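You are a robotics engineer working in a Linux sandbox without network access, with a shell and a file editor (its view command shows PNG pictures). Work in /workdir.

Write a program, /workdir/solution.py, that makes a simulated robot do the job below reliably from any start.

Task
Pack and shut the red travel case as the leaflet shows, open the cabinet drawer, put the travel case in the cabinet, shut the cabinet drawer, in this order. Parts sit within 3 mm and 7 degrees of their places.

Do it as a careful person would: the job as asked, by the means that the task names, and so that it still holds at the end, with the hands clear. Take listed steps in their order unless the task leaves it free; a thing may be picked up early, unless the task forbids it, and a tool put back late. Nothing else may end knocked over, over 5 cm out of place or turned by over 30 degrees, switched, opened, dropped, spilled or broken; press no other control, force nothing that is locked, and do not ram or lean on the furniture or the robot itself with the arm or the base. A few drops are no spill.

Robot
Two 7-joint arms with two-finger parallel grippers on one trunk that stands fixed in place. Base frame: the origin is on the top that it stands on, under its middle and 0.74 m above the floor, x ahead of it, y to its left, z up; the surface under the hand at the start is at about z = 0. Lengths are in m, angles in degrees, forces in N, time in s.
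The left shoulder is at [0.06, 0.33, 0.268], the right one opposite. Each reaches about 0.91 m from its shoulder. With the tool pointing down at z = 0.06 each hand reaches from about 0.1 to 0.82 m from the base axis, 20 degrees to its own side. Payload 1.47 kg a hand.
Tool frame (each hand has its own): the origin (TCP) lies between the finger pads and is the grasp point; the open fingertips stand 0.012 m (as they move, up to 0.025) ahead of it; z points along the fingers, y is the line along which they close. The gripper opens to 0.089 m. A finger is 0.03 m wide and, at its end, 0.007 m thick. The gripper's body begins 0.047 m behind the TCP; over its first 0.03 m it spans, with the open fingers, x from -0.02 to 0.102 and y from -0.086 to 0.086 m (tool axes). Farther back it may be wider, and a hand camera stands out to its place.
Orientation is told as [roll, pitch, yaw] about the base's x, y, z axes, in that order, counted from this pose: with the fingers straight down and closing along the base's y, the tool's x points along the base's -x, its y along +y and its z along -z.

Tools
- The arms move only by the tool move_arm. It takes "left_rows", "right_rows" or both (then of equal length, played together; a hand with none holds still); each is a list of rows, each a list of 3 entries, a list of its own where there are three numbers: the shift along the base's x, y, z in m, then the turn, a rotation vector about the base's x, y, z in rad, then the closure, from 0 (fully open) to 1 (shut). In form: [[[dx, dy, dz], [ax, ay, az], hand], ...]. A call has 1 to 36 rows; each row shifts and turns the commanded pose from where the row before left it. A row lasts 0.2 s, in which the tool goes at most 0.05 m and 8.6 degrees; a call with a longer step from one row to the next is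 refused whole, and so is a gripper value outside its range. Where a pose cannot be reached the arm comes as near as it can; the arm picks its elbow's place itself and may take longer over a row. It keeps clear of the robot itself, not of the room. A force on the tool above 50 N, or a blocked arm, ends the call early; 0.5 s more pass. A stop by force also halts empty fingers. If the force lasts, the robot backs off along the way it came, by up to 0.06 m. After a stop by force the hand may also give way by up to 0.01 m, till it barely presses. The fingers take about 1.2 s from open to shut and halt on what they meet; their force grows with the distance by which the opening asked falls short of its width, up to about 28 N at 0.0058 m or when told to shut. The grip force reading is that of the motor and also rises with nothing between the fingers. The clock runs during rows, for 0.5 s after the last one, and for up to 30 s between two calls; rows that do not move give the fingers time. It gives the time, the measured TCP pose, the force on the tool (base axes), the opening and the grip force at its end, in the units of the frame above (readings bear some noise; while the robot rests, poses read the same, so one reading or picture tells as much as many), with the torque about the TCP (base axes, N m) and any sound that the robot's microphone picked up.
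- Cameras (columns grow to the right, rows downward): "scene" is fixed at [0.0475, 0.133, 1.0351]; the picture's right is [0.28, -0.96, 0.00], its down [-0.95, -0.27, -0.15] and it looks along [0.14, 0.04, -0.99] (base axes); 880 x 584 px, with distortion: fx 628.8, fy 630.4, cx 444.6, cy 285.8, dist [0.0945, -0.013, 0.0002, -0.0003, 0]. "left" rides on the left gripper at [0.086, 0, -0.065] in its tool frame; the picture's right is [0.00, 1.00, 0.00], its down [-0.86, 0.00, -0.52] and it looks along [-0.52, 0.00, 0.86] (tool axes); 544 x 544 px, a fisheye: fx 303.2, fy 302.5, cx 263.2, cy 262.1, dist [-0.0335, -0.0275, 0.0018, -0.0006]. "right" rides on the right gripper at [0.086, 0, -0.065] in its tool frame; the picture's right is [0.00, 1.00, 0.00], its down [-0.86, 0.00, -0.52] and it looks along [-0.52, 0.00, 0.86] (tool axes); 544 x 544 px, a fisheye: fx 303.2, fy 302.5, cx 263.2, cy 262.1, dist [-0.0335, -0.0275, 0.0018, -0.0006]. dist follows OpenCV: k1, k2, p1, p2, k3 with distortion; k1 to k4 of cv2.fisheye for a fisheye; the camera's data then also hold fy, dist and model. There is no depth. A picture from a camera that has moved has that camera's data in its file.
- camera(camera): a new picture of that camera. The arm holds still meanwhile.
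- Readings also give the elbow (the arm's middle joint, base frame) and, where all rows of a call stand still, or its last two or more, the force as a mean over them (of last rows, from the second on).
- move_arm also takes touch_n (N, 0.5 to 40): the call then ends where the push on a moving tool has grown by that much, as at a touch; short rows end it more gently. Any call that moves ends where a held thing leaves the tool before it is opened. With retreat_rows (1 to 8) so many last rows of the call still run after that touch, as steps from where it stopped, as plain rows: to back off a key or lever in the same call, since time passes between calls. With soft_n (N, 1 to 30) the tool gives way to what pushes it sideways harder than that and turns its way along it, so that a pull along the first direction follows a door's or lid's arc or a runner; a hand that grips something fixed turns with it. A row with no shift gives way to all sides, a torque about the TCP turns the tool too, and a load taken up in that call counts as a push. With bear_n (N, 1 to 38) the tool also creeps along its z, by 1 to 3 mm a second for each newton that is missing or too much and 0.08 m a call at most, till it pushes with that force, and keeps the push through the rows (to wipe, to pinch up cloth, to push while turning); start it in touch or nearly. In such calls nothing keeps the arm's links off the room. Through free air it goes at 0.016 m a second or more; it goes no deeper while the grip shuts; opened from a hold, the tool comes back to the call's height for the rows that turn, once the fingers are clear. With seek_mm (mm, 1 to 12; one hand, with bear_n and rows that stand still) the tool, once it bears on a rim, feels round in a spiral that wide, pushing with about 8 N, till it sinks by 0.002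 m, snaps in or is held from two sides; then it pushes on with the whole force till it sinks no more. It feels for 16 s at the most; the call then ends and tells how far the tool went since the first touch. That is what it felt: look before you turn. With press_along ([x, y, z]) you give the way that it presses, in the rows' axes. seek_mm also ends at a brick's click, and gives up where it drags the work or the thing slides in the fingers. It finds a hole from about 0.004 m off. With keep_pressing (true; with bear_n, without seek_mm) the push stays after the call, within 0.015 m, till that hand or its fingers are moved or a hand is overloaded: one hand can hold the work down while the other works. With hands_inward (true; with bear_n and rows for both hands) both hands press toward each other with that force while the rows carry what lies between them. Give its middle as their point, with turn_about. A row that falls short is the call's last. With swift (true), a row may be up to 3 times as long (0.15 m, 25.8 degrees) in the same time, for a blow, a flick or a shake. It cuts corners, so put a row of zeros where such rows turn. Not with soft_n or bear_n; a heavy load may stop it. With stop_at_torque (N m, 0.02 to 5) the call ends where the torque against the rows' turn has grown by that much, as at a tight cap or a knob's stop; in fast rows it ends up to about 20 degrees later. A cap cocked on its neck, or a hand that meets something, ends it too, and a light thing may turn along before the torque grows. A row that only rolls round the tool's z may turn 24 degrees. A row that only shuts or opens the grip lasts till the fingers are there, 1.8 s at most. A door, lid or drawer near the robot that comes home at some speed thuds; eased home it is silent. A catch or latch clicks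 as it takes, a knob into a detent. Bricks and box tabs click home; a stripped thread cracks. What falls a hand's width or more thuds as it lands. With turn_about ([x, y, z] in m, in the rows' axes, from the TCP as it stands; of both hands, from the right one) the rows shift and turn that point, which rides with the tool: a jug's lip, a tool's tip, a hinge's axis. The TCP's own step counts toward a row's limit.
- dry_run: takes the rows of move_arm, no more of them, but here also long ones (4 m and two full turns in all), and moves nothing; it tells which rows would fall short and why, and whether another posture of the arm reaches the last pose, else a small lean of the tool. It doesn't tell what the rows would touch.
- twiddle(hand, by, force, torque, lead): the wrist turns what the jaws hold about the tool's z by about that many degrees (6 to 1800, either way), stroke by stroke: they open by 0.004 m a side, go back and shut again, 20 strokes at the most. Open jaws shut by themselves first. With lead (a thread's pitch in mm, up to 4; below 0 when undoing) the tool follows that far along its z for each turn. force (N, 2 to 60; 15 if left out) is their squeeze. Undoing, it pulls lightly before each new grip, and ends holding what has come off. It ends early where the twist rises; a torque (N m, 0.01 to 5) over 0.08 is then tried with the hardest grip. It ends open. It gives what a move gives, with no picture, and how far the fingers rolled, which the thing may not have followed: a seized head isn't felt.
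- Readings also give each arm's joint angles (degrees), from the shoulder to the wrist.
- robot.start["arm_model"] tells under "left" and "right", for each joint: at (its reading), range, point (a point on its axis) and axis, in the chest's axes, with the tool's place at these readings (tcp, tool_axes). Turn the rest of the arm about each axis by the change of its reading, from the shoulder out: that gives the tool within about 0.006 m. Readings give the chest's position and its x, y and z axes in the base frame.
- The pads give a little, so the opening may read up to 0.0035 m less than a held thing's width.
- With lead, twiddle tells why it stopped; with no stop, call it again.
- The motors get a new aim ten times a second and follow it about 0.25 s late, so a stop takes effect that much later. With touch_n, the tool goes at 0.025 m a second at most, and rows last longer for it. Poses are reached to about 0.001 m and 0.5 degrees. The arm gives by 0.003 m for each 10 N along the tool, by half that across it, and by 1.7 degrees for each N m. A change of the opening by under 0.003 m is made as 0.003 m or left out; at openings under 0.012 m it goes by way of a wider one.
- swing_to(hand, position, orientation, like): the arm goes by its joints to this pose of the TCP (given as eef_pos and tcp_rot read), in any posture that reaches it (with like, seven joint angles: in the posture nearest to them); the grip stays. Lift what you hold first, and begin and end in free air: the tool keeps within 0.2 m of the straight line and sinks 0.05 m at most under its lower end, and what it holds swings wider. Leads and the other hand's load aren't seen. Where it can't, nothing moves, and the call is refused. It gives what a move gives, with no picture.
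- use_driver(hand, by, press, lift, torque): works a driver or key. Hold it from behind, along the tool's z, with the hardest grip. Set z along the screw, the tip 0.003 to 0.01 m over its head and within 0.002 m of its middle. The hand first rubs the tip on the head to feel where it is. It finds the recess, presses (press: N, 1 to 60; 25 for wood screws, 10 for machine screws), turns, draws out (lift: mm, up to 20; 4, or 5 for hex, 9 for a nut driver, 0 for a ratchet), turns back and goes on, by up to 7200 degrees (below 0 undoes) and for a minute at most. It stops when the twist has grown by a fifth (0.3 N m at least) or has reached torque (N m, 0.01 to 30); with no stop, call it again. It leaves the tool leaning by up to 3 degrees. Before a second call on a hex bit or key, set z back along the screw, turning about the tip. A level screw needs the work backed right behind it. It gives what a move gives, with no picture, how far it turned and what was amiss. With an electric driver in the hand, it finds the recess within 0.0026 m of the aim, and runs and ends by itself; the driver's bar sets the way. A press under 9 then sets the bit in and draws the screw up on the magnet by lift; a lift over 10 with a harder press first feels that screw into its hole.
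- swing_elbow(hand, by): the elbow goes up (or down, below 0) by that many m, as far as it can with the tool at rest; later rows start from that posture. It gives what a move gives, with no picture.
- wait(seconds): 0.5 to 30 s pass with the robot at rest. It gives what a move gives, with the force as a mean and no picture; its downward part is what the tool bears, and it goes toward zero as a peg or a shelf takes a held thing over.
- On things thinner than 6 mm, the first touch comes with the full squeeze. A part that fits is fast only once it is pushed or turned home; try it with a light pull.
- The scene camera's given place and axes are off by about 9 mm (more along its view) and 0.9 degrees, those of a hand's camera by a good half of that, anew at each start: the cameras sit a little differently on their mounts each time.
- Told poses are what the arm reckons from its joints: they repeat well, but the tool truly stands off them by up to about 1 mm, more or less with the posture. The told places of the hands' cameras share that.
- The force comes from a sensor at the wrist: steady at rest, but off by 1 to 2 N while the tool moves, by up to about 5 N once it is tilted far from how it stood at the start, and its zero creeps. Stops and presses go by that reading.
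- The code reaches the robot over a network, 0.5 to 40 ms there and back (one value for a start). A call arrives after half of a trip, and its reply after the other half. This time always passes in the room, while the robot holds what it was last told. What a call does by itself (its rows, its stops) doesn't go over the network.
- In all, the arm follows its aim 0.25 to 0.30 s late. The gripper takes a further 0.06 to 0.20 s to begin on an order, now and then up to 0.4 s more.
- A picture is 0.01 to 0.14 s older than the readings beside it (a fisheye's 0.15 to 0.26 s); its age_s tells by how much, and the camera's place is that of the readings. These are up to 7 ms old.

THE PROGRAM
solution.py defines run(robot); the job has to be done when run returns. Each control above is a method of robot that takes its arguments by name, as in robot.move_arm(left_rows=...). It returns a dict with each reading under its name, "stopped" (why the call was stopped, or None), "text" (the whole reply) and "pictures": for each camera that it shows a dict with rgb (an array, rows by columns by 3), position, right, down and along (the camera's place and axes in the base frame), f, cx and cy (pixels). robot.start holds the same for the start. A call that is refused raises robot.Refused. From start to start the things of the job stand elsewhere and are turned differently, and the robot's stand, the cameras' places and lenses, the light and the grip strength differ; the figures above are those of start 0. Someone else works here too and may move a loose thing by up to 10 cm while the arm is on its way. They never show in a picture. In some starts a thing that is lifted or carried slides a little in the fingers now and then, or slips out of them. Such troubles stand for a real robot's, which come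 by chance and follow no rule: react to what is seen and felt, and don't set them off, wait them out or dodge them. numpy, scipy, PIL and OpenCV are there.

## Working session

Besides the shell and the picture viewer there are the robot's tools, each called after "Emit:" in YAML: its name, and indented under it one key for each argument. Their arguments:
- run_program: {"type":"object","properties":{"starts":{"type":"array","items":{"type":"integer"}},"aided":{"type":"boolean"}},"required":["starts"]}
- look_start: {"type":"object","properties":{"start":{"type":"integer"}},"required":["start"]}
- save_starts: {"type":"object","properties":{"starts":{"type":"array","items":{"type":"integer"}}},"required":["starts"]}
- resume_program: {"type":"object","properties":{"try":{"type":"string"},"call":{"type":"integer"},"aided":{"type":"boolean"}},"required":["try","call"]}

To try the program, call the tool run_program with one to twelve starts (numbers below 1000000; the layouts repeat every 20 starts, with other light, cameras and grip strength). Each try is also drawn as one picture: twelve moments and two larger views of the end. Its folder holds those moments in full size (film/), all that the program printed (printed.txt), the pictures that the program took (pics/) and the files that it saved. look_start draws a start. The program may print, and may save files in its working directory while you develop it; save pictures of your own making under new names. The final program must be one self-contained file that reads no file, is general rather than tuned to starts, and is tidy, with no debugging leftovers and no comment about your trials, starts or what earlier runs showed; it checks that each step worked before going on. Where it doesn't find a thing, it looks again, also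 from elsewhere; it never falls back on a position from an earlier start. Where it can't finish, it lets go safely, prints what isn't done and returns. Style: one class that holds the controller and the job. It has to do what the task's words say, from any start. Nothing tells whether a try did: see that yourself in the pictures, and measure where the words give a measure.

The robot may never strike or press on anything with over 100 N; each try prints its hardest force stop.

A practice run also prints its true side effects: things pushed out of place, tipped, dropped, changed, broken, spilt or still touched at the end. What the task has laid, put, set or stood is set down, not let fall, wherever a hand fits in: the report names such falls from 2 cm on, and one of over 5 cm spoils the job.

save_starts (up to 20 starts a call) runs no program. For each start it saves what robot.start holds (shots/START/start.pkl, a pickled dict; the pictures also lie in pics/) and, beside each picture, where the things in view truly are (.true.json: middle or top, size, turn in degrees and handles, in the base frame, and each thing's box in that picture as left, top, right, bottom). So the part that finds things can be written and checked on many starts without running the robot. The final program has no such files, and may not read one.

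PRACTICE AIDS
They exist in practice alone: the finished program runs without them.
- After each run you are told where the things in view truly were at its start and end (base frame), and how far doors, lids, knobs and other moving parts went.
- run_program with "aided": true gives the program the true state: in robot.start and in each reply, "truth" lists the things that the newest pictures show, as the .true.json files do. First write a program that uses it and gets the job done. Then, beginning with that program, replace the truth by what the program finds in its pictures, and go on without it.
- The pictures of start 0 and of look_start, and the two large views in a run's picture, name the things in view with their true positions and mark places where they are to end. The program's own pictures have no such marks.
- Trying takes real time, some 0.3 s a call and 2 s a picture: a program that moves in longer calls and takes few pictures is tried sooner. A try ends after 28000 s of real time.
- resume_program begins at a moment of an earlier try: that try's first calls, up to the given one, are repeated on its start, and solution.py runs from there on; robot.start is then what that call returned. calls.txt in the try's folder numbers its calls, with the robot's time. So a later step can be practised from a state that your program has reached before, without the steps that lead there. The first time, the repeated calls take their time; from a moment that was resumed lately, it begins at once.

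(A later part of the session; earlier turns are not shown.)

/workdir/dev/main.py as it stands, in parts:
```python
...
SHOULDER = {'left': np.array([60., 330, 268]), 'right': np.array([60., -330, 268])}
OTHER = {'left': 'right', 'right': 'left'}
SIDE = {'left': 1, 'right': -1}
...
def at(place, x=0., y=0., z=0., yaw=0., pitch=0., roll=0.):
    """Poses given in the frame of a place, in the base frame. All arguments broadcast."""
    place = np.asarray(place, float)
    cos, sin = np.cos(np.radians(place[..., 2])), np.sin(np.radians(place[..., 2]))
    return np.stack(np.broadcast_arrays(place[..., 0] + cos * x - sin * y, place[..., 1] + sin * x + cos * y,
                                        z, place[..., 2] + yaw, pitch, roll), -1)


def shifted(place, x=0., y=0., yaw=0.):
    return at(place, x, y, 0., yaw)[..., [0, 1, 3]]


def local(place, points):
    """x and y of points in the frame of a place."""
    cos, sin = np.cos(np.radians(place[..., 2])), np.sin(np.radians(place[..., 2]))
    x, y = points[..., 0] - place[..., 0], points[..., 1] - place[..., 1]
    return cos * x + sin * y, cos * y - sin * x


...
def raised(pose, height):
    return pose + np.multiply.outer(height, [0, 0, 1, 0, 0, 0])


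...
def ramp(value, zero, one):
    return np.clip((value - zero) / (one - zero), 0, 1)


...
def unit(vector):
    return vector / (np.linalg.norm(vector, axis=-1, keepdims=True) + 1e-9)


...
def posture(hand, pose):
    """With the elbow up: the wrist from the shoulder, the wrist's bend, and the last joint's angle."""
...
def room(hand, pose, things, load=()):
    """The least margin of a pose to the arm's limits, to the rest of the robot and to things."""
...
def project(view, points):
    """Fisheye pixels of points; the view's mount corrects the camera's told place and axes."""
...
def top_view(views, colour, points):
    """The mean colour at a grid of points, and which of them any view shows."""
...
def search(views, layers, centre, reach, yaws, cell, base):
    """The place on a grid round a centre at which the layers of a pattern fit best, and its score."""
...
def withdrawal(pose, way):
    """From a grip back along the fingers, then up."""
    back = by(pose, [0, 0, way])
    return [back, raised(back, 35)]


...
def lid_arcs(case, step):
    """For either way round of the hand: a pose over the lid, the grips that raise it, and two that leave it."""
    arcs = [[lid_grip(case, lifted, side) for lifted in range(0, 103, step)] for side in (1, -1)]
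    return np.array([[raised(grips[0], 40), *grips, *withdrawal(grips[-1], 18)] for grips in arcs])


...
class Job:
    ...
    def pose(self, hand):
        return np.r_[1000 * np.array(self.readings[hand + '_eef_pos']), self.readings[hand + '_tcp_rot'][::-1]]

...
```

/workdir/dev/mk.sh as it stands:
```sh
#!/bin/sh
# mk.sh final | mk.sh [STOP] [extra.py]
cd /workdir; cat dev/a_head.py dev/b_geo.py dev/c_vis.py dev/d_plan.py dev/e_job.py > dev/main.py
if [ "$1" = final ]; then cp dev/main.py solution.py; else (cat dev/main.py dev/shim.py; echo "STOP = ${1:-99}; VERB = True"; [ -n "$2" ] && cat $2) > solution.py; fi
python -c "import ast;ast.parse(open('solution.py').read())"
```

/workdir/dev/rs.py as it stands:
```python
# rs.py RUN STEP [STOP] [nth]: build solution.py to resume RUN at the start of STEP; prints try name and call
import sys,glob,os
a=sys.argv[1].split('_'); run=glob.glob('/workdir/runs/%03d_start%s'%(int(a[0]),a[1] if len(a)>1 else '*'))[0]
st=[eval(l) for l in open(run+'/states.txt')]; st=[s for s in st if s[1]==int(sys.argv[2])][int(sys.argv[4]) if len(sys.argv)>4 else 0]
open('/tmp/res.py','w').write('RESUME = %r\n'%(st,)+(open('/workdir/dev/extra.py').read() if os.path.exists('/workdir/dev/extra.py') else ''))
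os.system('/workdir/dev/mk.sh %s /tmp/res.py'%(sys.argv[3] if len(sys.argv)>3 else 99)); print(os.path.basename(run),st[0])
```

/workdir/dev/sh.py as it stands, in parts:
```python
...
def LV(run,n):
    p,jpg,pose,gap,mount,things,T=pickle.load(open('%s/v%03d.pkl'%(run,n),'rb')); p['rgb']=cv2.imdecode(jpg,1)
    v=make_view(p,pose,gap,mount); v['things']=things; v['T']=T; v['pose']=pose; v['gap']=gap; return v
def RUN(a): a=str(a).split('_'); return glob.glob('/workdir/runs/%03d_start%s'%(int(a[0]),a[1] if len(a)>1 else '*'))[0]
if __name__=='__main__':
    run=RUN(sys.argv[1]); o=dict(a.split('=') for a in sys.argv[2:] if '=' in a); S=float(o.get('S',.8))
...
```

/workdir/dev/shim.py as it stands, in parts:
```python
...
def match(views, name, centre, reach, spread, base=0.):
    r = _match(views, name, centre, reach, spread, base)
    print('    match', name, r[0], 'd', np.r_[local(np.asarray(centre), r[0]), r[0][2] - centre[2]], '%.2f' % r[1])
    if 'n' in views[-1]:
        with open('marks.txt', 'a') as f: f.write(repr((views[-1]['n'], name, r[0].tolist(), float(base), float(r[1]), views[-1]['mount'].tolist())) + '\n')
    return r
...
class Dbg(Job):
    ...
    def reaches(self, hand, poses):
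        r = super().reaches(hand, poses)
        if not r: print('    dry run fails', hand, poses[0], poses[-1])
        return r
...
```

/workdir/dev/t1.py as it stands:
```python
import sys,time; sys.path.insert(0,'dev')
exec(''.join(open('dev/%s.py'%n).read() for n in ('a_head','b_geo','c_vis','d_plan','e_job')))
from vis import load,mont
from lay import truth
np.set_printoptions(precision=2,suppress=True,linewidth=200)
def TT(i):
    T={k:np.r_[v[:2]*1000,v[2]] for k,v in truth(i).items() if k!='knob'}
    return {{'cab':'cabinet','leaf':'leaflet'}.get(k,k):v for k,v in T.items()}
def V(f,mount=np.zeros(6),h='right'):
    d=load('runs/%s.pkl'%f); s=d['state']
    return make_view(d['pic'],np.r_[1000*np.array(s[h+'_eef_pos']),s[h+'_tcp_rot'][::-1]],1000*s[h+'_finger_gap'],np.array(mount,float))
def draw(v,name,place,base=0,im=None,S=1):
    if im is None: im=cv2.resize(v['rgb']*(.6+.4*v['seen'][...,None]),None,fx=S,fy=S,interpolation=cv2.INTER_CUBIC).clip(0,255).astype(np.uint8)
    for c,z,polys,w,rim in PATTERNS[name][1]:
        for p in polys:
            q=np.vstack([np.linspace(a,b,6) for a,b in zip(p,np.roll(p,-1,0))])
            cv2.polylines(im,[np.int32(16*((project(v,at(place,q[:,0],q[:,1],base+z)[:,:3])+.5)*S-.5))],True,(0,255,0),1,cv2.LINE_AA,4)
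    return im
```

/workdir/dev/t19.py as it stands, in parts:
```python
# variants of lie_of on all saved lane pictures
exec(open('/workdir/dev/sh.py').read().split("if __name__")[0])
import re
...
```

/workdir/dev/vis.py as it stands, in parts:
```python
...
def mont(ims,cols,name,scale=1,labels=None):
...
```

```bash
cd /workdir && cat > dev/extra.py <<'EOF'
JOINTS = True
def _steps(self):
    def t():
        for hand in SIDE:
            self.aim[hand] = self.pose(hand)
            print('before', hand, self.pose(hand), np.int32(self.readings[hand + '_joint angles']), self.readings[hand + '_elbow'])
            if self.pose(hand)[2] < 150:
                for k in range(2):
                    try:
                        self.readings = self.robot.swing_elbow(hand=hand, by=.3)
                        print('after', hand, self.pose(hand), np.int32(self.readings[hand + '_joint angles']), self.readings[hand + '_elbow'], self.readings['text'][:200].replace('\n', ' '))
                    except self.robot.Refused as e: print('refused', e)
                a = self.aim[hand]
                for name, p in (('withdraw', withdrawal(a, 45)), ('up', [raised(a, 60)]), ('upright', [raised(a, 60) * [1, 1, 1, 1, .3, .3]]), ('upright2', [raised(a, 30) * [1, 1, 1, 1, .5, .5]])):
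                    print('can', name, self.reaches(hand, np.array(p)))
    return [('t', t)]
Dbg.steps = _steps
EOF
python dev/rs.py 74_68 12 13 1
```

```text
074_start68 799
```

Emit:
resume_program:
  try: "074_start68"
  call: 799
  aided: true

```text
start 68: the program ran to its end; ended at 1143 s after 6 calls; force stops 0; side effects: none; picture: runs/076_start68/film.png
truly, at the start (base frame, m): travel case middle [0.304, -0.028, 0.007], turned -74.0 degrees; knurled cuticle pusher middle [0.235, -0.201, 0.02], turned -83.0 degrees; brass ear pick middle [0.33, -0.189, 0.02], turned -83.0 degrees; pocket nail file middle [0.266, -0.197, 0.02], turned -83.0 degrees; fingernail clipper middle [0.203, -0.205, 0.021], turned -83.0 degrees; slant tweezers middle [0.362, -0.185, 0.021], turned -83.0 degrees; toenail clipper middle [0.298, -0.193, 0.022], turned -83.0 degrees; cabinet drawer middle [0.401, 0.362, 0.034], slid to 0.0 (shut 0.0, open 0.135); manicure leaflet middle [0.534, -0.071, 0.133], turned -81.0 degrees; knurled cuticle pusher elastic middle [0.37, 0.013, 0.009], slid to -0.0 (shut 0.0, open 0.004); travel case lid middle [0.36, -0.012, 0.004], turned to 180.0 degrees (shut 0.0, open 180.0); brass ear pick elastic middle [0.354, 0.009, 0.009], slid to -0.0 (shut 0.0, open 0.004); pocket nail file elastic middle [0.338, 0.004, 0.009], slid to -0.0 (shut 0.0, open 0.004); fingernail clipper elastic middle [0.315, -0.002, 0.007], slid to -0.0 (shut 0.0, open 0.004); one drawer cabinet middle [0.429, 0.356, 0.046], turned -102.0 degrees; slant tweezers elastic middle [0.299, -0.006, 0.007], slid to -0.0 (shut 0.0, open 0.004)
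truly, at the end (base frame, m): travel case middle [0.251, 0.063, 0.007], turned -128.0 degrees; knurled cuticle pusher middle [0.286, 0.065, 0.06], turned -127.0 degrees; brass ear pick middle [0.287, 0.062, 0.043], turned -128.0 degrees; pocket nail file middle [0.289, 0.061, 0.027], turned -128.0 degrees; fingernail clipper middle [0.277, 0.069, 0.008], turned -128.0 degrees; slant tweezers middle [0.264, 0.079, 0.007], turned -127.0 degrees; toenail clipper middle [0.251, 0.09, 0.009], turned -127.0 degrees; cabinet drawer middle [0.401, 0.362, 0.034], slid to 0.0 (shut 0.0, open 0.135); travel case lid middle [0.278, 0.043, 0.043], turned to 81.6 degrees (shut 0.0, open 180.0); knurled cuticle pusher elastic middle [0.286, 0.065, 0.059], slid to 0.0003 (shut 0.0, open 0.004); brass ear pick elastic middle [0.288, 0.063, 0.043], slid to 0.0003 (shut 0.0, open 0.004); toenail clipper elastic middle [0.252, 0.09, 0.008], slid to 0.0004 (shut 0.0, open 0.004); slant tweezers elastic middle [0.265, 0.08, 0.008], slid to 0.0004 (shut 0.0, open 0.004); pocket nail file elastic middle [0.289, 0.062, 0.026], slid to 0.0002 (shut 0.0, open 0.004); fingernail clipper elastic middle [0.278, 0.07, 0.008], slid to 0.0003 (shut 0.0, open 0.004); tool rest middle [0.322, -0.156, 0.009], turned -103.0 degrees
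truly, parts that move: cabinet drawer slides from 0 (shut) to 135 (open) mm: 0 at the start, 0 to 0 on the way, 0 at the end; knurled cuticle pusher elastic slides from 0 (shut) to 4 (open) mm: -0 at the start, -0 to 0.3 on the way, 0.3 at the end; travel case lid turns from 0 (shut) to 180 (open) degrees: 180 at the start, 81.6 to 181 on the way, 81.6 at the end; brass ear pick elastic slides from 0 (shut) to 4 (open) mm: -0 at the start, -0 to 0.3 on the way, 0.3 at the end; pocket nail file elastic slides from 0 (shut) to 4 (open) mm: -0 at the start, -0 to 0.3 on the way, 0.2 at the end; fingernail clipper elastic slides from 0 (shut) to 4 (open) mm: -0 at the start, -0 to 0.4 on the way, 0.3 at the end; slant tweezers elastic slides from 0 (shut) to 4 (open) mm: -0 at the start, -0 to 0.5 on the way, 0.4 at the end; toenail clipper elastic slides from 0 (shut) to 4 (open) mm: -0 at the start, -0 to 0.4 on the way, 0.4 at the end
before left [194.2  20.   69.  142.1  63.8   0.2] [161  52 -36 173  54 -44  54] [-0.1729, 0.2171, 0.4151]
after left [194.2  20.   69.  142.1  63.8   0.2] [161  52 -36 173  54 -44  54] [-0.1729, 0.2171, 0.4151] time: 1141.9 left_eef_pos: [0.1942, 0.02, 0.069] left_tcp_rot: [0.2, 63.8, 142.1] left_ft_force: [-0.4, 0.0, -0.5] left_wrist_torque: [-0.05, -0.07, 0.01] left_finger_gap: 0.0128 left_grasp_force: 0.1
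after left [194.2  20.   69.  142.1  63.8   0.2] [161  52 -36 173  54 -44  54] [-0.1729, 0.2171, 0.4151] time: 1142.8 left_eef_pos: [0.1942, 0.02, 0.069] left_tcp_rot: [0.2, 63.8, 142.1] left_ft_force: [-0.2, -0.1, -0.5] left_wrist_torque: [-0.04, -0.06, 0.01] left_finger_gap: 0.0128 left_grasp_force: 0.
can withdraw False
can up False
can upright False
can upright2 False
before right [ 209.9 -611.1  299.8  118.1   -0.1    0. ] [-42 -32 -15 133  -8  78   8] [-0.035, -0.262, 0.5422]
Done.
```

Emit:
resume_program:
  try: "074_start65"
  call: 517
  aided: true

```text
start 65: the program ran to its end; ended at 752 s after 6 calls; force stops 0; side effects: none; picture: runs/077_start65/film.png
truly, at the start (base frame, m): travel case middle [0.358, -0.07, 0.007], turned 7.0 degrees; knurled cuticle pusher middle [0.301, -0.208, 0.02], turned -91.0 degrees; brass ear pick middle [0.397, -0.21, 0.02], turned -91.0 degrees; pocket nail file middle [0.333, -0.208, 0.02], turned -91.0 degrees; fingernail clipper middle [0.269, -0.207, 0.021], turned -91.0 degrees; slant tweezers middle [0.429, -0.21, 0.021], turned -91.0 degrees; toenail clipper middle [0.365, -0.209, 0.022], turned -91.0 degrees; cabinet drawer middle [0.425, 0.261, 0.034], slid to 0.0 (shut 0.0, open 0.135); one drawer cabinet middle [0.454, 0.26, 0.046], turned -93.0 degrees; tool rest middle [0.349, -0.209, 0.009], turned -91.0 degrees; manicure leaflet middle [0.656, -0.149, 0.133], turned -100.0 degrees; toenail clipper elastic middle [0.338, -0.088, 0.008], slid to -0.0 (shut 0.0, open 0.004); slant tweezers elastic middle [0.336, -0.072, 0.007], slid to -0.0 (shut 0.0, open 0.004); knurled cuticle pusher elastic middle [0.326, 0.001, 0.009], slid to -0.0 (shut 0.0, open 0.004); fingernail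 clipper elastic middle [0.334, -0.056, 0.007], slid to -0.0 (shut 0.0, open 0.004); travel case lid middle [0.35, -0.013, 0.004], turned to 180.0 degrees (shut 0.0, open 180.0)
truly, at the end (base frame, m): travel case middle [0.397, -0.012, 0.007], turned -140.0 degrees; knurled cuticle pusher middle [0.43, -0.018, 0.06], turned -140.0 degrees; brass ear pick middle [0.433, -0.02, 0.043], turned -140.0 degrees; pocket nail file middle [0.434, -0.022, 0.028], turned -140.0 degrees; fingernail clipper middle [0.424, -0.011, 0.008], turned -140.0 degrees; slant tweezers middle [0.414, 0.002, 0.007], turned -140.0 degrees; toenail clipper middle [0.402, 0.015, 0.009], turned -140.0 degrees; cabinet drawer middle [0.425, 0.261, 0.034], slid to 0.0 (shut 0.0, open 0.135); travel case lid middle [0.418, -0.038, 0.043], turned to 80.6 degrees (shut 0.0, open 180.0); knurled cuticle pusher elastic middle [0.43, -0.018, 0.059], slid to 0.0003 (shut 0.0, open 0.004); brass ear pick elastic middle [0.432, -0.02, 0.043], slid to 0.0003 (shut 0.0, open 0.004); pocket nail file elastic middle [0.434, -0.022, 0.027], slid to 0.0002 (shut 0.0, open 0.004); slant tweezers elastic middle [0.414, 0.001, 0.008], slid to 0.0004 (shut 0.0, open 0.004); toenail clipper elastic middle [0.404, 0.014, 0.008], slid to 0.0004 (shut 0.0, open 0.004); fingernail clipper elastic middle [0.425, -0.011, 0.008], slid to 0.0003 (shut 0.0, open 0.004); tool rest middle [0.35, -0.189, 0.009], turned -110.0 degrees
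truly, parts that move: cabinet drawer slides from 0 (shut) to 135 (open) mm: 0 at the start, 0 to 0 on the way, 0 at the end; toenail clipper elastic slides from 0 (shut) to 4 (open) mm: -0 at the start, -0 to 0.4 on the way, 0.4 at the end; slant tweezers elastic slides from 0 (shut) to 4 (open) mm: -0 at the start, -0 to 0.4 on the way, 0.4 at the end; knurled cuticle pusher elastic slides from 0 (shut) to 4 (open) mm: -0 at the start, -0 to 0.3 on the way, 0.3 at the end; fingernail clipper elastic slides from 0 (shut) to 4 (open) mm: -0 at the start, -0 to 0.3 on the way, 0.3 at the end; travel case lid turns from 0 (shut) to 180 (open) degrees: 180 at the start, 80.6 to 180 on the way, 80.6 at the end; pocket nail file elastic slides from 0 (shut) to 4 (open) mm: 0.3 at the start, 0.2 to 0.3 on the way, 0.2 at the end; brass ear pick elastic slides from 0 (shut) to 4 (open) mm: 0.3 at the start, 0.2 to 0.3 on the way, 0.3 at the end
before left [ 244.7  679.1  209.5 -118.     0.1    0.1] [-29 -15 -31 133  -9  59   7] [0.017, 0.337, 0.5621]
before right [342.8 -55.1  59.  -50.7 -46.6   0.1] [175 -83 -90 125 -93 131 -12] [0.3541, -0.3012, 0.302]
after right [342.8 -55.2  59.  -50.6 -46.6   0.1] [175 -81 -91 125 -92 130 -12] [0.3531, -0.3001, 0.3092] time: 751.2 left_eef_pos: [0.2447, 0.6791, 0.2095] left_tcp_rot: [0.1, 0.1, -118.0] left_ft_force: [-0.3, 0.3, -0.2] left_wrist_torque: [-0.04, -0.06, 0.0] left_finger_gap: 0.058 left_grasp_force: 0.1
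after right [342.8 -55.1  59.1 -50.7 -46.5   0.1] [175 -81 -91 125 -92 130 -12] [0.353, -0.301, 0.3089] time: 752.1 left_eef_pos: [0.2447, 0.6791, 0.2095] left_tcp_rot: [0.1, 0.1, -118.0] left_ft_force: [-0.1, 0.3, -0.3] left_wrist_torque: [-0.04, -0.04, 0.0] left_finger_gap: 0.058 left_grasp_force: 0.1
can withdraw False
can up True
can upright True
can upright2 True
Done.
```

```bash
cd /workdir && rm dev/extra.py; cat > dev/t20.py <<'EOF'
# lid arcs of past runs with the model's margins
exec(open('/workdir/dev/t1.py').read())
import glob,re
np.set_printoptions(precision=0)
def elbow(w):
    span = np.linalg.norm(w, axis=-1, keepdims=True)
    rise = np.arcsin(unit(w)[..., 2:]) + np.arccos(np.clip((span ** 2 - 34786) / (595.4 * span), -1, 1))
    return 297.7 * (np.cos(rise) * unit(w * [1, 1, 0]) + np.sin(rise) * [0, 0, 1])
def show(tag,hand,case,k,flag):
    arc=lid_arcs(case,6)[k]; w,b,tw=posture(hand,arc); e=elbow(w)+SHOULDER[hand]; W=w+SHOULDER[hand]
    P=e[:,None]+np.linspace(0,1,9)[:,None]*(W-e)[:,None]; d=np.hypot(P[...,0]-10,P[...,1]); i=np.unravel_index(d.argmin(),d.shape)
    o=np.hypot(*(W-SHOULDER[OTHER[hand]])[:,:2].T)
    print(tag,hand[0],k,np.int32(case),'room %d'%room(hand,arc,{}).min(),'mast %d at z %d'%(d.min(),P[i][2]),'other %d'%o.min(),'last wrist',W[-1],flag)
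for d in sorted(glob.glob('runs/06[4-9]*')+glob.glob('runs/07[0-4]*')):
    try: L=open(d+'/log.txt').read()
    except: continue
    for m in re.finditer(r'make_room_for_lid  (\w+)\n(.*?)(?=\n==|sight_case)',L,re.S):
        hand,t=m[1],m[2]; c=re.search(r'fit case \(array\(\[(.*?)\]\)',t); g=re.search(r'closed \w+ \[(.*?)\]',t)
        if not(c and g): continue
        case=np.array(eval(c[1])); g=np.array(g[1].split(),float); k=int(g[4]<0)
        if room(hand,lid_arcs(case,6)[k],{}).min()<20 or case[1]>0: show(d[5:],hand,case,k,'DRY'*('DRY' in t)+'FAIL'*('out of reach' in t))
show('63 first','right',np.array([280.,32,-139.6]),0,'')
EOF
python dev/t20.py; grep -h DRY runs/073_start43/log.txt | cut -c1-200 | sort | uniq -c | sort -rn | head -5;  cat runs/07[34]*/log.txt runs/067*/log.txt | grep -o "(row [0-9]*: [^;]*;" | sed 's/(row [0-9]*: //' | sort | uniq -c | sort -rn
```

```text
066_start12 r 0 [ 353 -112 -137] room 19 mast 145 at z 314 other 389 last wrist [146. -50. 315.] 
066_start19 r 1 [ 309 -100 -165] room 16 mast 122 at z 381 other 245 last wrist [159. 106. 264.] 
067_start24 l 1 [268  81 -45] room 33 mast 93 at z 378 other 227 last wrist [ 120. -110.  258.] 
067_start35 r 0 [ 336  -14 -138] room 10 mast 110 at z 371 other 286 last wrist [132.  52. 315.] 
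067_start56 r 1 [ 372    2 -130] room 11 mast 97 at z 353 other 258 last wrist [119.  77. 257.] 
073_start40 r 0 [ 349   41 -134] room 35 mast 108 at z 392 other 248 last wrist [137.  93. 313.] FAIL
073_start40 r 0 [ 350   40 -134] room 32 mast 108 at z 393 other 252 last wrist [137.  89. 313.] 
073_start42 r 0 [ 334    4 -138] room 17 mast 106 at z 397 other 267 last wrist [130.  72. 315.] 
073_start43 r 0 [ 291   49 -138] room 14 mast 72 at z 392 other 214 last wrist [ 89. 117. 316.] DRY
073_start46 r 0 [ 348 -138 -140] room 19 mast 150 at z 315 other 404 last wrist [145. -66. 315.] 
073_start48 l 1 [ 275   43 -127] room 2 mast 150 at z 221 other 378 last wrist [ 63. 160. 260.] 
073_start51 r 0 [ 335 -156 -119] room 15 mast 196 at z 279 other 497 last wrist [ 110. -169.  309.] 
073_start54 r 0 [ 331  -80 -100] room 16 mast 197 at z 276 other 495 last wrist [ 118. -169.  305.] 
073_start58 r 1 [ 291  -60 -164] room 15 mast 105 at z 400 other 202 last wrist [141. 145. 264.] 
073_start59 r 1 [208  61  15] room 28 mast 136 at z 419 other 194 last wrist [ 298. -164.  257.] 
074_start60 r 0 [ 350   41 -135] room 36 mast 109 at z 392 other 249 last wrist [138.  93. 313.] FAIL
074_start60 r 0 [ 351   39 -135] room 37 mast 110 at z 392 other 250 last wrist [140.  92. 313.] 
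074_start62 r 0 [ 335    3 -139] room 18 mast 107 at z 397 other 267 last wrist [131.  72. 315.] 
074_start63 r 0 [ 330   39 -164] room 27 mast 127 at z 433 other 190 last wrist [187. 189. 320.] DRYFAIL
074_start64 l 1 [250  78 -29] room 34 mast 116 at z 395 other 208 last wrist [ 160. -147.  259.] 
074_start68 l 1 [ 274   44 -128] room 1 mast 153 at z 221 other 376 last wrist [ 64. 163. 260.] FAIL
074_start71 r 1 [ 354 -153 -107] room 15 mast 190 at z 228 other 499 last wrist [  95. -178.  260.] 
63 first r 0 [ 280   32 -139] room -1 mast 65 at z 395 other 227 last wrist [ 80. 103. 317.] 
      3     DRY right hand would fall short: row 2, 3, 4, 5, 6, 7, 8, 9, 10, 11, 12, 13, 14 (row 2: the arm would meet the other arm; short by 0.004 m and 8.0 degrees; another posture of the arm reaches the l
      3     DRY right hand would fall short: row 1, 2, 3 (row 1: the arm would meet the other arm; short by 0.022 m and 0.0 degrees; another posture of the arm reaches the last pose)
      1     DRY right hand would fall short: row 2, 3, 4, 5, 6, 7, 8, 9, 10, 11, 12, 13, 15, 16, 17, 18, 19, 20, 21, 22, 23, 24, 25, 26 (row 2: the arm would meet the other arm; short by 0.0 m and 8.0 degrees
      1     DRY right hand would fall short: row 2, 3, 4, 5, 6, 7, 8, 9, 10, 11, 12, 13, 14 (row 2: the arm would meet the other arm; short by 0.004 m and 1.0 degrees; another posture of the arm reaches the l
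      1     DRY right hand would fall short: row 2, 3, 4, 5, 6, 7, 8, 9, 10, 11, 12, 13 (row 2: the arm would meet the other arm; short by 0.004 m and 9.0 degrees; another posture of the arm reaches the last 
    540 the arm would meet the other arm;
     50 the arm would meet the robot's body;
      1 joint 1, 5 at its end (1 is at the shoulder);
      1 joint 1 at its end (1 is at the shoulder);
```

```bash
cd /workdir && sed -n '/== 13/,/== 15/p' runs/074_start60/log.txt | cut -c1-200 | grep -v "DRY\|dry run" | head -90; echo; sed -n '/== 1 /,/== 2 /p' runs/074_start66/log.txt | cut -c1-220 | head -40
```

```text
== 13 clear the drawer's way call 784 t=1053 real 712
  pic 92 left [291.3 391.4 246.  -97.9  18.3   0.2] j [-22 -57  18 158  -1  72  71] t=1064
    match shut cabinet [ 391.4  429.8 -107.5] d [-6. 10.  0.] 0.90
    fit shut cabinet (array([ 391.8,  429. , -107.7]), 48)
    match drawer [ 286.   469.1 -107.7] d [-6. 53.  0.] 0.05
    match knob [ 288.   462.1 -107.7] d [0.  8.5 0. ] 0.18
  pic 93 left [290.8 391.7 305.9 -97.9  18.3   0.2] j [-23 -56  16 148  -3  80  69] t=1067
    match shut cabinet [ 391.4  429.8 -107.5] d [-6. 10.  0.] 0.94
    fit shut cabinet (array([ 391.9,  429.1, -107.7]), 50)
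    match drawer [ 286.   469.2 -107.7] d [-6. 53.  0.] 0.05
    match knob [ 288.   462.3 -107.7] d [-0.   8.5  0. ] 0.05
  pic 94 left [290.2 391.8 206.3 -97.9  17.6   0.2] j [-21 -57  19 164   0  65  72] t=1072
    match shut cabinet [ 391.4  429.8 -107.5] d [-6. 10.  0.] 0.87
    fit shut cabinet (array([ 391.8,  429.1, -107.8]), 46)
    match drawer [ 286.5  469.1 -107.8] d [-6.  53.5  0. ] 0.05
    match knob [ 288.   462.4 -107.8] d [0.  8.5 0. ] 0.23
== 14 open the drawer call 800 t=1072 real 726
  pic 95 left [302.2 394.6 245.7 -97.9  17.6   0.2] j [-23 -54  18 156  -1  70  71] t=1075
    match shut cabinet [ 391.8  429.1 -107.8] d [-0.  0.  0.] 0.89
    fit shut cabinet (array([ 391.9,  429.1, -107.7]), 48)
    match drawer [ 287.1  468.9 -107.7] d [-6. 54.  0.] 0.06
    match knob [ 287.6  462.5 -107.7] d [-0.  8.  0.] 0.16
  pic 96 left [302.1 394.1 306.1 -98.   17.9   0. ] j [-24 -53  17 146  -3  79  69] t=1079
    match shut cabinet [ 391.8  429.1 -107.8] d [-0.  0.  0.] 0.93
    fit shut cabinet (array([ 392.5,  429.2, -107.7]), 50)
    match drawer [ 287.1  469.  -107.7] d [-6.  53.5  0. ] 0.05
    match knob [ 288.6  462.2 -107.7] d [-0.   8.5  0. ] -0.01
  pic 97 left [302.1 394.  206.2 -98.   17.9   0. ] j [-22 -53  20 162   0  63  73] t=1083
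    match shut cabinet [ 391.8  429.1 -107.8] d [-0.  0.  0.] 0.85
    fit shut cabinet (array([ 391.8,  429.1, -107.9]), 47)
    match drawer [ 288.   468.8 -107.9] d [-6. 55.  0.] 0.05
    match knob [ 288.1  462.5 -107.9] d [0.  8.5 0. ] 0.18
open the drawer: the drawer is not to be seen
== 14 open the drawer call 812 t=1083 real 734
  pic 98 left [302.5 393.6 245.6 -98.   17.9   0. ] j [-23 -54  18 156  -1  70  71] t=1086
    match shut cabinet [ 391.8  429.1 -107.8] d [-0.  0.  0.] 0.89
    fit shut cabinet (array([ 392. ,  429.1, -107.8]), 48)
    match drawer [ 287.2  469.  -107.8] d [-6. 54.  0.] 0.05
    match knob [ 287.8  462.5 -107.8] d [0. 8. 0.] 0.13
  pic 99 left [302.1 393.8 305.5 -98.   17.9   0. ] j [-24 -53  17 146  -3  79  69] t=1089
    match shut cabinet [ 391.8  429.1 -107.8] d [-0.  0.  0.] 0.93
    fit shut cabinet (array([ 392.3,  429.3, -107.7]), 50)
    match drawer [ 287.   469.1 -107.7] d [-6.  53.5  0. ] 0.05
    match knob [ 288.   462.5 -107.7] d [0. 8. 0.] 0.02
  pic 100 left [301.8 393.5 205.8 -98.   17.9   0. ] j [-22 -53  20 162   0  63  73] t=1093
    match shut cabinet [ 391.8  429.1 -107.8] d [-0.  0.  0.] 0.85
    fit shut cabinet (array([ 391.8,  428.9, -107.8]), 47)
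    match drawer [ 287.9  468.5 -107.8] d [-6. 55.  0.] 0.05
    match knob [ 288.   462.2 -107.8] d [0.  8.5 0. ] 0.21
open the drawer: the drawer is not to be seen
    swing left [-24 -53  16 142  -3  82  68] [  0 -46   0 142   0  68   0] 
    swing right [ 15 -57 -44 125 -37 100  41] [  0 -46   0 142   0  69   0] 
== 14 open the drawer call 828 t=1099 real 745
  pic 101 left [299.5 394.5 245.7 -99.9  17.9   0.2] j [-27 -57  21 157   1  70  65] t=1108
    match shut cabinet [ 391.8  429.1 -107.8] d [-0.  0.  0.] 0.89
    fit shut cabinet (array([ 392.2,  429.2, -107.8]), 48)
    match drawer [ 287.4  469.1 -107.8] d [-6. 54.  0.] 0.05
    match knob [ 288.4  462.5 -107.8] d [0.  8.5 0. ] 0.13
  pic 102 left [299.7 394.3 305.9 -99.9  17.9   0.2] j [-28 -56  19 147   0  78  63] t=1112
    match shut cabinet [ 391.8  429.1 -107.8] d [-0.  0.  0.] 0.94
    fit shut cabinet (array([ 392.4,  429.2, -107.7]), 51)
    match drawer [ 287.   469.  -107.7] d [-6.  53.5  0. ] 0.05
    match knob [ 288.1  462.4 -107.7] d [-0.  8.  0.] 0.03
  pic 103 left [300.9 393.5 205.2 -99.9  17.9   0.2] j [-26 -56  24 163   3  63  67] t=1116
    match shut cabinet [ 391.8  429.1 -107.8] d [-0.  0.  0.] 0.85
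    fit shut cabinet (array([ 391.8,  428.9, -107.8]), 48)
    match drawer [ 287.5  468.7 -107.8] d [-6.  54.5  0. ] 0.05
    match knob [ 288.1  462.2 -107.8] d [0.  8.5 0. ] 0.19
open the drawer: the drawer is not to be seen
== 14 open the drawer call 843 t=1116 real 756
  pic 104 left [ 300.2  394.   245.6 -100.1   18.2   -0.1] j [-27 -57  22 157   2  70  65] t=1120
    match shut cabinet [ 391.8  429.1 -107.8] d [-0.  0.  0.] 0.89
    fit shut cabinet (array([ 392.3,  429.1, -107.7]), 48)
    match drawer [ 287.5  468.9 -107.7] d [-6. 54.  0.] 0.05
    match knob [ 288.   462.4 -107.7] d [0. 8. 0.] 0.13
  pic 105 left [ 299.5  394.5  305.7 -100.1   18.2   -0.1] j [-29 -56  19 147   0  78  63] t=1123
    match shut cabinet [ 391.8  429.1 -107.8] d [-0.  0.  0.] 0.94
    fit shut cabinet (array([ 392.4,  429.1, -107.6]), 50)
    match drawer [ 287.   468.8 -107.6] d [-6.  53.5  0. ] 0.06
    match knob [ 288.   462.1 -107.6] d [-0.  8.  0.] 0.05
  pic 106 left [ 299.5  394.8  205.9 -100.1   18.2   -0.1] j [-26 -56  24 163   3  63  67] t=1127
    match shut cabinet [ 391.8  429.1 -107.8] d [-0.  0.  0.] 0.85
    fit shut cabinet (array([ 392. ,  428.9, -107.8]), 47)
    match drawer [ 287.7  468.7 -107.8] d [-6.  54.5  0. ] 0.06
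    match knob [ 288.2  462.3 -107.8] d [-0.   8.5  0. ] 0.22
    touch left False [276.6 471.2  54.7 -17.4 -24.9 -20. ] off [0.2 0.8 0.5] F [-0.3 -0.5 -0.7] gap 44.9  
    closed left [277.  472.1  54.8 -17.3 -24.9 -19.8] gap 22.8 grip 28.0 F [ 0.9  1.8 -0.7]
    touch left False [155.  510.6  55.  -17.2 -25.  -19.8] off [1.5 0.8 0.8] F [ 3.6  0.9 -0.9] gap 22.8  
    touch left False [148.2 512.7  54.9 -17.2 -24.9 -19.8] off [2.3 0.5 0.7] F [ 3.4  0.2 -0.8] gap 22.8  
  stroke  left

== 1 calibrate the right hand's camera call 8 t=16 real 46
  pic 3 right [ 349.4  -57.2  111.4 -160.1   18.    -0.3] j [ 40 -10   3 155 -19  19  41] t=33
    match case [404.8 -38.8  -4. ] d [-3. -3.  0.] 0.93
    fit case (array([405.9, -37.9,  -3.9]), 128)
calibrate the right hand's camera: the right arm stopped: stopped in row 9 (right hand): the force on the tool passed its limit at 50 N (the readings are from after the stop); the commanded pose is now the measured one
== 1 calibrate the right hand's camera call 17 t=38 real 57
  pic 4 right [347.8 -17.2 111.3 160.   17.9   0.1] j [ 38   0  14 140 -28  38  95] t=41
    match case [406.9 -39.   -3.9] d [ 1. -1.  0.] 0.93
    fit case (array([407.3, -38.8,  -3.9]), 128)
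  pic 5 right [368.   36.1  93.9 159.8  18.3  -0.8] j [ 40  11  14 129 -33  39 101] t=45
    match case [406.1 -41.8  -3.9] d [-1. -3.  0.] 0.90
    fit case (array([407.7, -38.7,  -4. ]), 128)
  pic 6 right [324.7 -41.1  91.7 140.1  18.1   0.2] j [ 40   0  14 142 -27  42 115] t=49
    match case [409.4 -38.   -3.9] d [2. 1. 0.] 0.91
    fit case (array([407.7, -40.7,  -3.9]), 127)
  pic 7 right [ 359.8  -78.4  161.7 -140.3   17.9    0.5] j [ 55 -21 -16 155 -13  27  10] t=54
    match case [404.3 -38.6  -3.9] d [-3.  0.  0.] 0.97
    fit case (array([403.4, -37.4,  -3.9]), 128)
  pic 8 right [ 390.9 -119.5   91.   -60.1   18.     0.1] j [ 117   -5  -92  142   18   40 -109] t=61
    match case [404.2 -40.6  -3.9] d [-3. -2.  0.] 0.90
    fit case (array([402.3, -41.8,  -3.9]), 123)
    swing right [ 81 -25 -52 131  -2  63 -87] [  42  -14  -18  131   14   65 -101] 
  pic 9 right [485.6 -65.7  91.7 -59.8  18.    0.4] j [  40   18  -15  118   30   49 -116] t=68
    match case [401.  -42.4  -3.9] d [-6. -4.  0.] 0.90
    fit case (array([402. , -40.4,  -4. ]), 128)
  pic 10 right [ 393.9  -76.3   87.8 -110.    -0.3    0.2] j [ 57   4 -19 138   1  38 -33] t=72
    match case [403.2 -39.6  -3.9] d [-4. -1.  0.] 0.89
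    fit case (array([404.3, -37. ,  -4. ]), 128)
    solve [405.5 -41.1  -3.6] [2.85, 0.21, 7.17, 0.28, 0.02, -0.38] 0.20
== 2 make room to work call 50 t=72 real 93
```

```bash
cd /workdir && cat > /tmp/k.py <<'EOF'
exec(open('/workdir/dev/sh.py').read().split("if __name__")[0])
ims=[]
for n in (95,96,97):
    v=LV(RUN('74_60'),n); cab=np.array([391.8,429.1,-107.8]); y,x=.25*np.mgrid[-100:100,-120:120]
    P=at(shifted(cab,0,-109.5),x,y,44)[...,:3]; px=project(v,P).astype(np.float32)
    im=cv2.remap(v['rgb'],px,None,cv2.INTER_CUBIC); b=top_view([v],'brass',P)[0]
    ims+= [im,np.uint8(255*b)[...,None].repeat(3,2)]
    print(im[100,120],im[90,120],im[110,120],im[20,20],im[190,120])
mont(ims,2,'/workdir/v/b.png')
EOF
python /tmp/k.py; python dev/sh.py 74_60 95 96 S=1.2; cat runs/07[34]*/log.txt runs/067*/log.txt | grep "match knob" | awk '{print $NF}' | sort -n | awk '{a[NR]=$1} END{for(i=1;i<=NR;i+=int(NR/25))printf a[i]" "; print NR}'
```

```text
[122  93  25] [134 102  31] [114  87  25] [178 170 163] [144  71  40]
[137 105  31] [149 114  33] [125  97  29] [193 187 178] [159  81  44]
[143 110  31] [150 114  34] [130  98  29] [188 183 171] [156  79  43]
-0.01 0.05 0.11 0.16 0.19 0.21 0.23 0.24 0.26 0.27 0.28 0.30 0.32 0.32 0.33 0.34 0.34 0.35 0.35 0.36 0.36 0.37 0.37 0.38 0.38 0.39 0.40 0.41 0.42 0.43 0.43 124
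```

View /workdir/v/b.png

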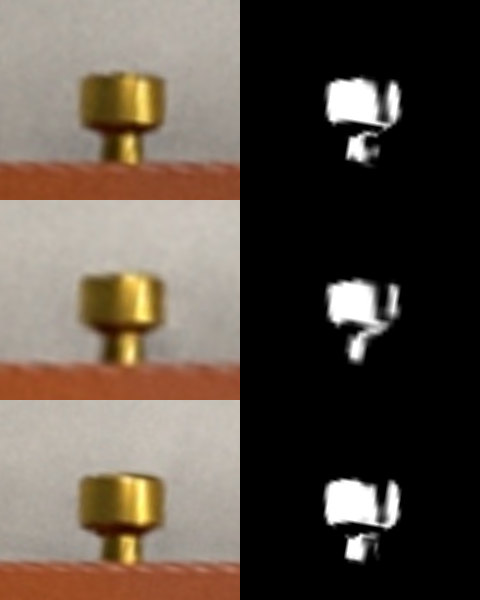

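View /workdir/v/a.png

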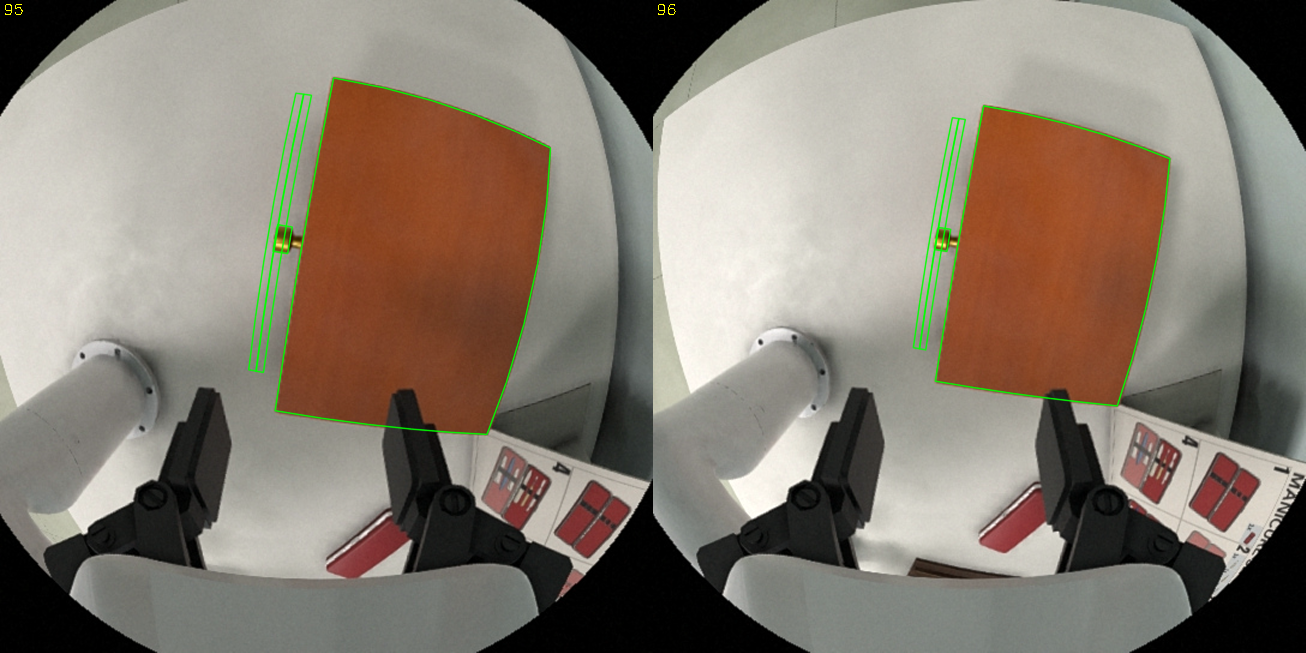

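```bash
cd /workdir && cat > dev/t21.py <<'EOF'
exec(open('/workdir/dev/sh.py').read().split("if __name__")[0])
import re
items=[]
for d in sorted(glob.glob('runs/07[34]*')+glob.glob('runs/067*')):
    for l in open(d+'/log.txt'):
        m=re.match(r'  pic (\d+)',l)
        if m: n=int(m[1])
        m=re.match(r'    fit (shut )?cabinet \(array\(\[(.*)\]\)',l)
        if m: cab=np.array(eval(m[2]))
        if 'match knob' in l: items.append((d,n,cab))
R=[]
for d,n,cab in items:
    v=LV(d,n); out=1000*v['T']['cabinet drawer']['now']
    image = cv2.GaussianBlur(v['rgb'].astype(np.float32), (0, 0), .7) + 1
    grey = (image.min(2) > .62 * image.max(2)) & (image.min(2) > 60)
    red, green, blue = np.moveaxis(image / np.median(image[grey], 0), 2, 0); warm, yellow = np.log(red / green), np.log(green / blue)
    r=[]
    for val in (v['brass'],ramp(yellow,.3,.6)*ramp(warm,.6,.45),ramp(yellow,.2,.45)*ramp(warm,.6,.45),ramp(yellow-warm,.15,.4)):
        w={**v,'brass':val}; p,s=match([w],'knob',shifted(cab,0,-117.5),(0,10),0); _,s2=match([w],'knob',shifted(cab,60,-117.5),(0,10),0)
        r.append([-109.5-local(cab,p)[1]-out,s,s2])
    R.append((out,r))
    if out>3: print(d,n,out,np.array(r).round(2).tolist())
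E=np.array([r for o,r in R if o<12])
for k in range(E.shape[1]): print(k,'err',np.percentile(E[:,k,0],[0,5,50,95,100]),'score',np.percentile(E[:,k,1],[0,5,50,100]),'neg',E[:,k,2].max())
EOF
python dev/t21.py
```

```text
0 err [-2.   -1.42 -0.    0.5   1.1 ] score [-0.02  0.08  0.33  0.47] neg -1.0
1 err [-1.5 -0.5  0.   0.5  1.1] score [0.41 0.46 0.57 0.65] neg -1.0
2 err [-1.5 -0.5  0.5  1.   1.5] score [0.5  0.56 0.65 0.73] neg -1.0
3 err [-1.5 -1.  -0.   0.5  0.6] score [0.42 0.48 0.56 0.64] neg -1.0
```

```bash
cd /workdir && sed -n 8,18p runs/074_start66/calls.txt; cat > /tmp/p.py <<'EOF'
def run(robot):
    print({k: robot.start[k] for k in ('right_eef_pos', 'right_tcp_rot', 'right_finger_gap', 'right_joint angles')})
    robot.camera(camera='scene')
EOF
cp /tmp/p.py solution.py
```

```text
8 16.3 s camera
9 20.6 s dry_run
10 27.9 s move_arm
11 28.2 s dry_run
12 31.6 s move_arm
13 32.7 s wait
14 32.7 s camera
15 33.3 s dry_run
16 36.0 s move_arm
17 38.0 s move_arm
18 38.1 s dry_run
```

Emit:
resume_program:
  try: "074_start66"
  call: 16

```text
start 66: the program ran to its end; ended at 36 s after 1 calls; force stops 1, the hardest at 50 N; side effects: mc cabinet is still touched; picture: runs/078_start66/film.png
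truly, at the start (base frame, m): travel case middle [0.406, -0.07, 0.007], turned -4.0 degrees; knurled cuticle pusher middle [0.311, -0.305, 0.02], turned -81.0 degrees; brass ear pick middle [0.406, -0.29, 0.02], turned -81.0 degrees; pocket nail file middle [0.342, -0.3, 0.02], turned -81.0 degrees; fingernail clipper middle [0.279, -0.31, 0.021], turned -81.0 degrees; slant tweezers middle [0.437, -0.285, 0.021], turned -81.0 degrees; toenail clipper middle [0.374, -0.295, 0.022], turned -81.0 degrees; cabinet drawer middle [0.367, 0.246, 0.034], slid to 0.0 (shut 0.0, open 0.135); toenail clipper elastic middle [0.383, -0.084, 0.008], slid to -0.0 (shut 0.0, open 0.004); slant tweezers elastic middle [0.384, -0.068, 0.007], slid to -0.0 (shut 0.0, open 0.004); one drawer cabinet middle [0.391, 0.23, 0.046], turned -124.0 degrees; fingernail clipper elastic middle [0.385, -0.052, 0.007], slid to -0.0 (shut 0.0, open 0.004); pocket nail file elastic middle [0.387, -0.027, 0.009], slid to -0.0 (shut 0.0, open 0.004); brass ear pick elastic middle [0.388, -0.011, 0.009], slid to -0.0 (shut 0.0, open 0.004); travel case lid middle [0.41, -0.012, 0.004], turned to 180.0 degrees (shut 0.0, open 180.0); knurled cuticle pusher elastic middle [0.389, 0.006, 0.009], slid to -0.0 (shut 0.0, open 0.004)
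truly, at the end (base frame, m): travel case middle [0.406, -0.07, 0.007], turned -4.0 degrees; knurled cuticle pusher middle [0.311, -0.305, 0.02], turned -81.0 degrees; brass ear pick middle [0.406, -0.29, 0.02], turned -81.0 degrees; pocket nail file middle [0.342, -0.3, 0.02], turned -81.0 degrees; fingernail clipper middle [0.279, -0.31, 0.021], turned -81.0 degrees; slant tweezers middle [0.437, -0.285, 0.021], turned -81.0 degrees; toenail clipper middle [0.374, -0.295, 0.022], turned -81.0 degrees; cabinet drawer middle [0.367, 0.246, 0.034], slid to 0.0 (shut 0.0, open 0.135); knurled cuticle pusher elastic middle [0.389, 0.006, 0.009], slid to -0.0 (shut 0.0, open 0.004); brass ear pick elastic middle [0.388, -0.011, 0.009], slid to -0.0 (shut 0.0, open 0.004); pocket nail file elastic middle [0.387, -0.027, 0.009], slid to -0.0 (shut 0.0, open 0.004); travel case lid middle [0.41, -0.012, 0.004], turned to 180.0 degrees (shut 0.0, open 180.0); fingernail clipper elastic middle [0.385, -0.052, 0.007], slid to -0.0 (shut 0.0, open 0.004); slant tweezers elastic middle [0.384, -0.068, 0.007], slid to -0.0 (shut 0.0, open 0.004); toenail clipper elastic middle [0.383, -0.084, 0.008], slid to -0.0 (shut 0.0, open 0.004); one drawer cabinet middle [0.391, 0.23, 0.046], turned -124.0 degrees
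truly, parts that move: cabinet drawer slides from 0 (shut) to 135 (open) mm: 0 at the start, 0 to 0 on the way, 0 at the end; toenail clipper elastic slides from 0 (shut) to 4 (open) mm: -0 at the start, -0 to -0 on the way, -0 at the end; slant tweezers elastic slides from 0 (shut) to 4 (open) mm: -0 at the start, -0 to -0 on the way, -0 at the end; fingernail clipper elastic slides from 0 (shut) to 4 (open) mm: -0 at the start, -0 to -0 on the way, -0 at the end; pocket nail file elastic slides from 0 (shut) to 4 (open) mm: -0 at the start, -0 to -0 on the way, -0 at the end; brass ear pick elastic slides from 0 (shut) to 4 (open) mm: -0 at the start, -0 to -0 on the way, -0 at the end; travel case lid turns from 0 (shut) to 180 (open) degrees: 180 at the start, 180 to 180 on the way, 180 at the end; knurled cuticle pusher elastic slides from 0 (shut) to 4 (open) mm: -0 at the start, -0 to -0 on the way, -0 at the end
{'right_eef_pos': [0.366, 0.0358, 0.0945], 'right_tcp_rot': [-0.4, 17.9, 159.9], 'right_finger_gap': 0.0896, 'right_joint angles': [42.0, 11.0, 13.7, 129.4, -32.3, 39.5, 100.5]}
```

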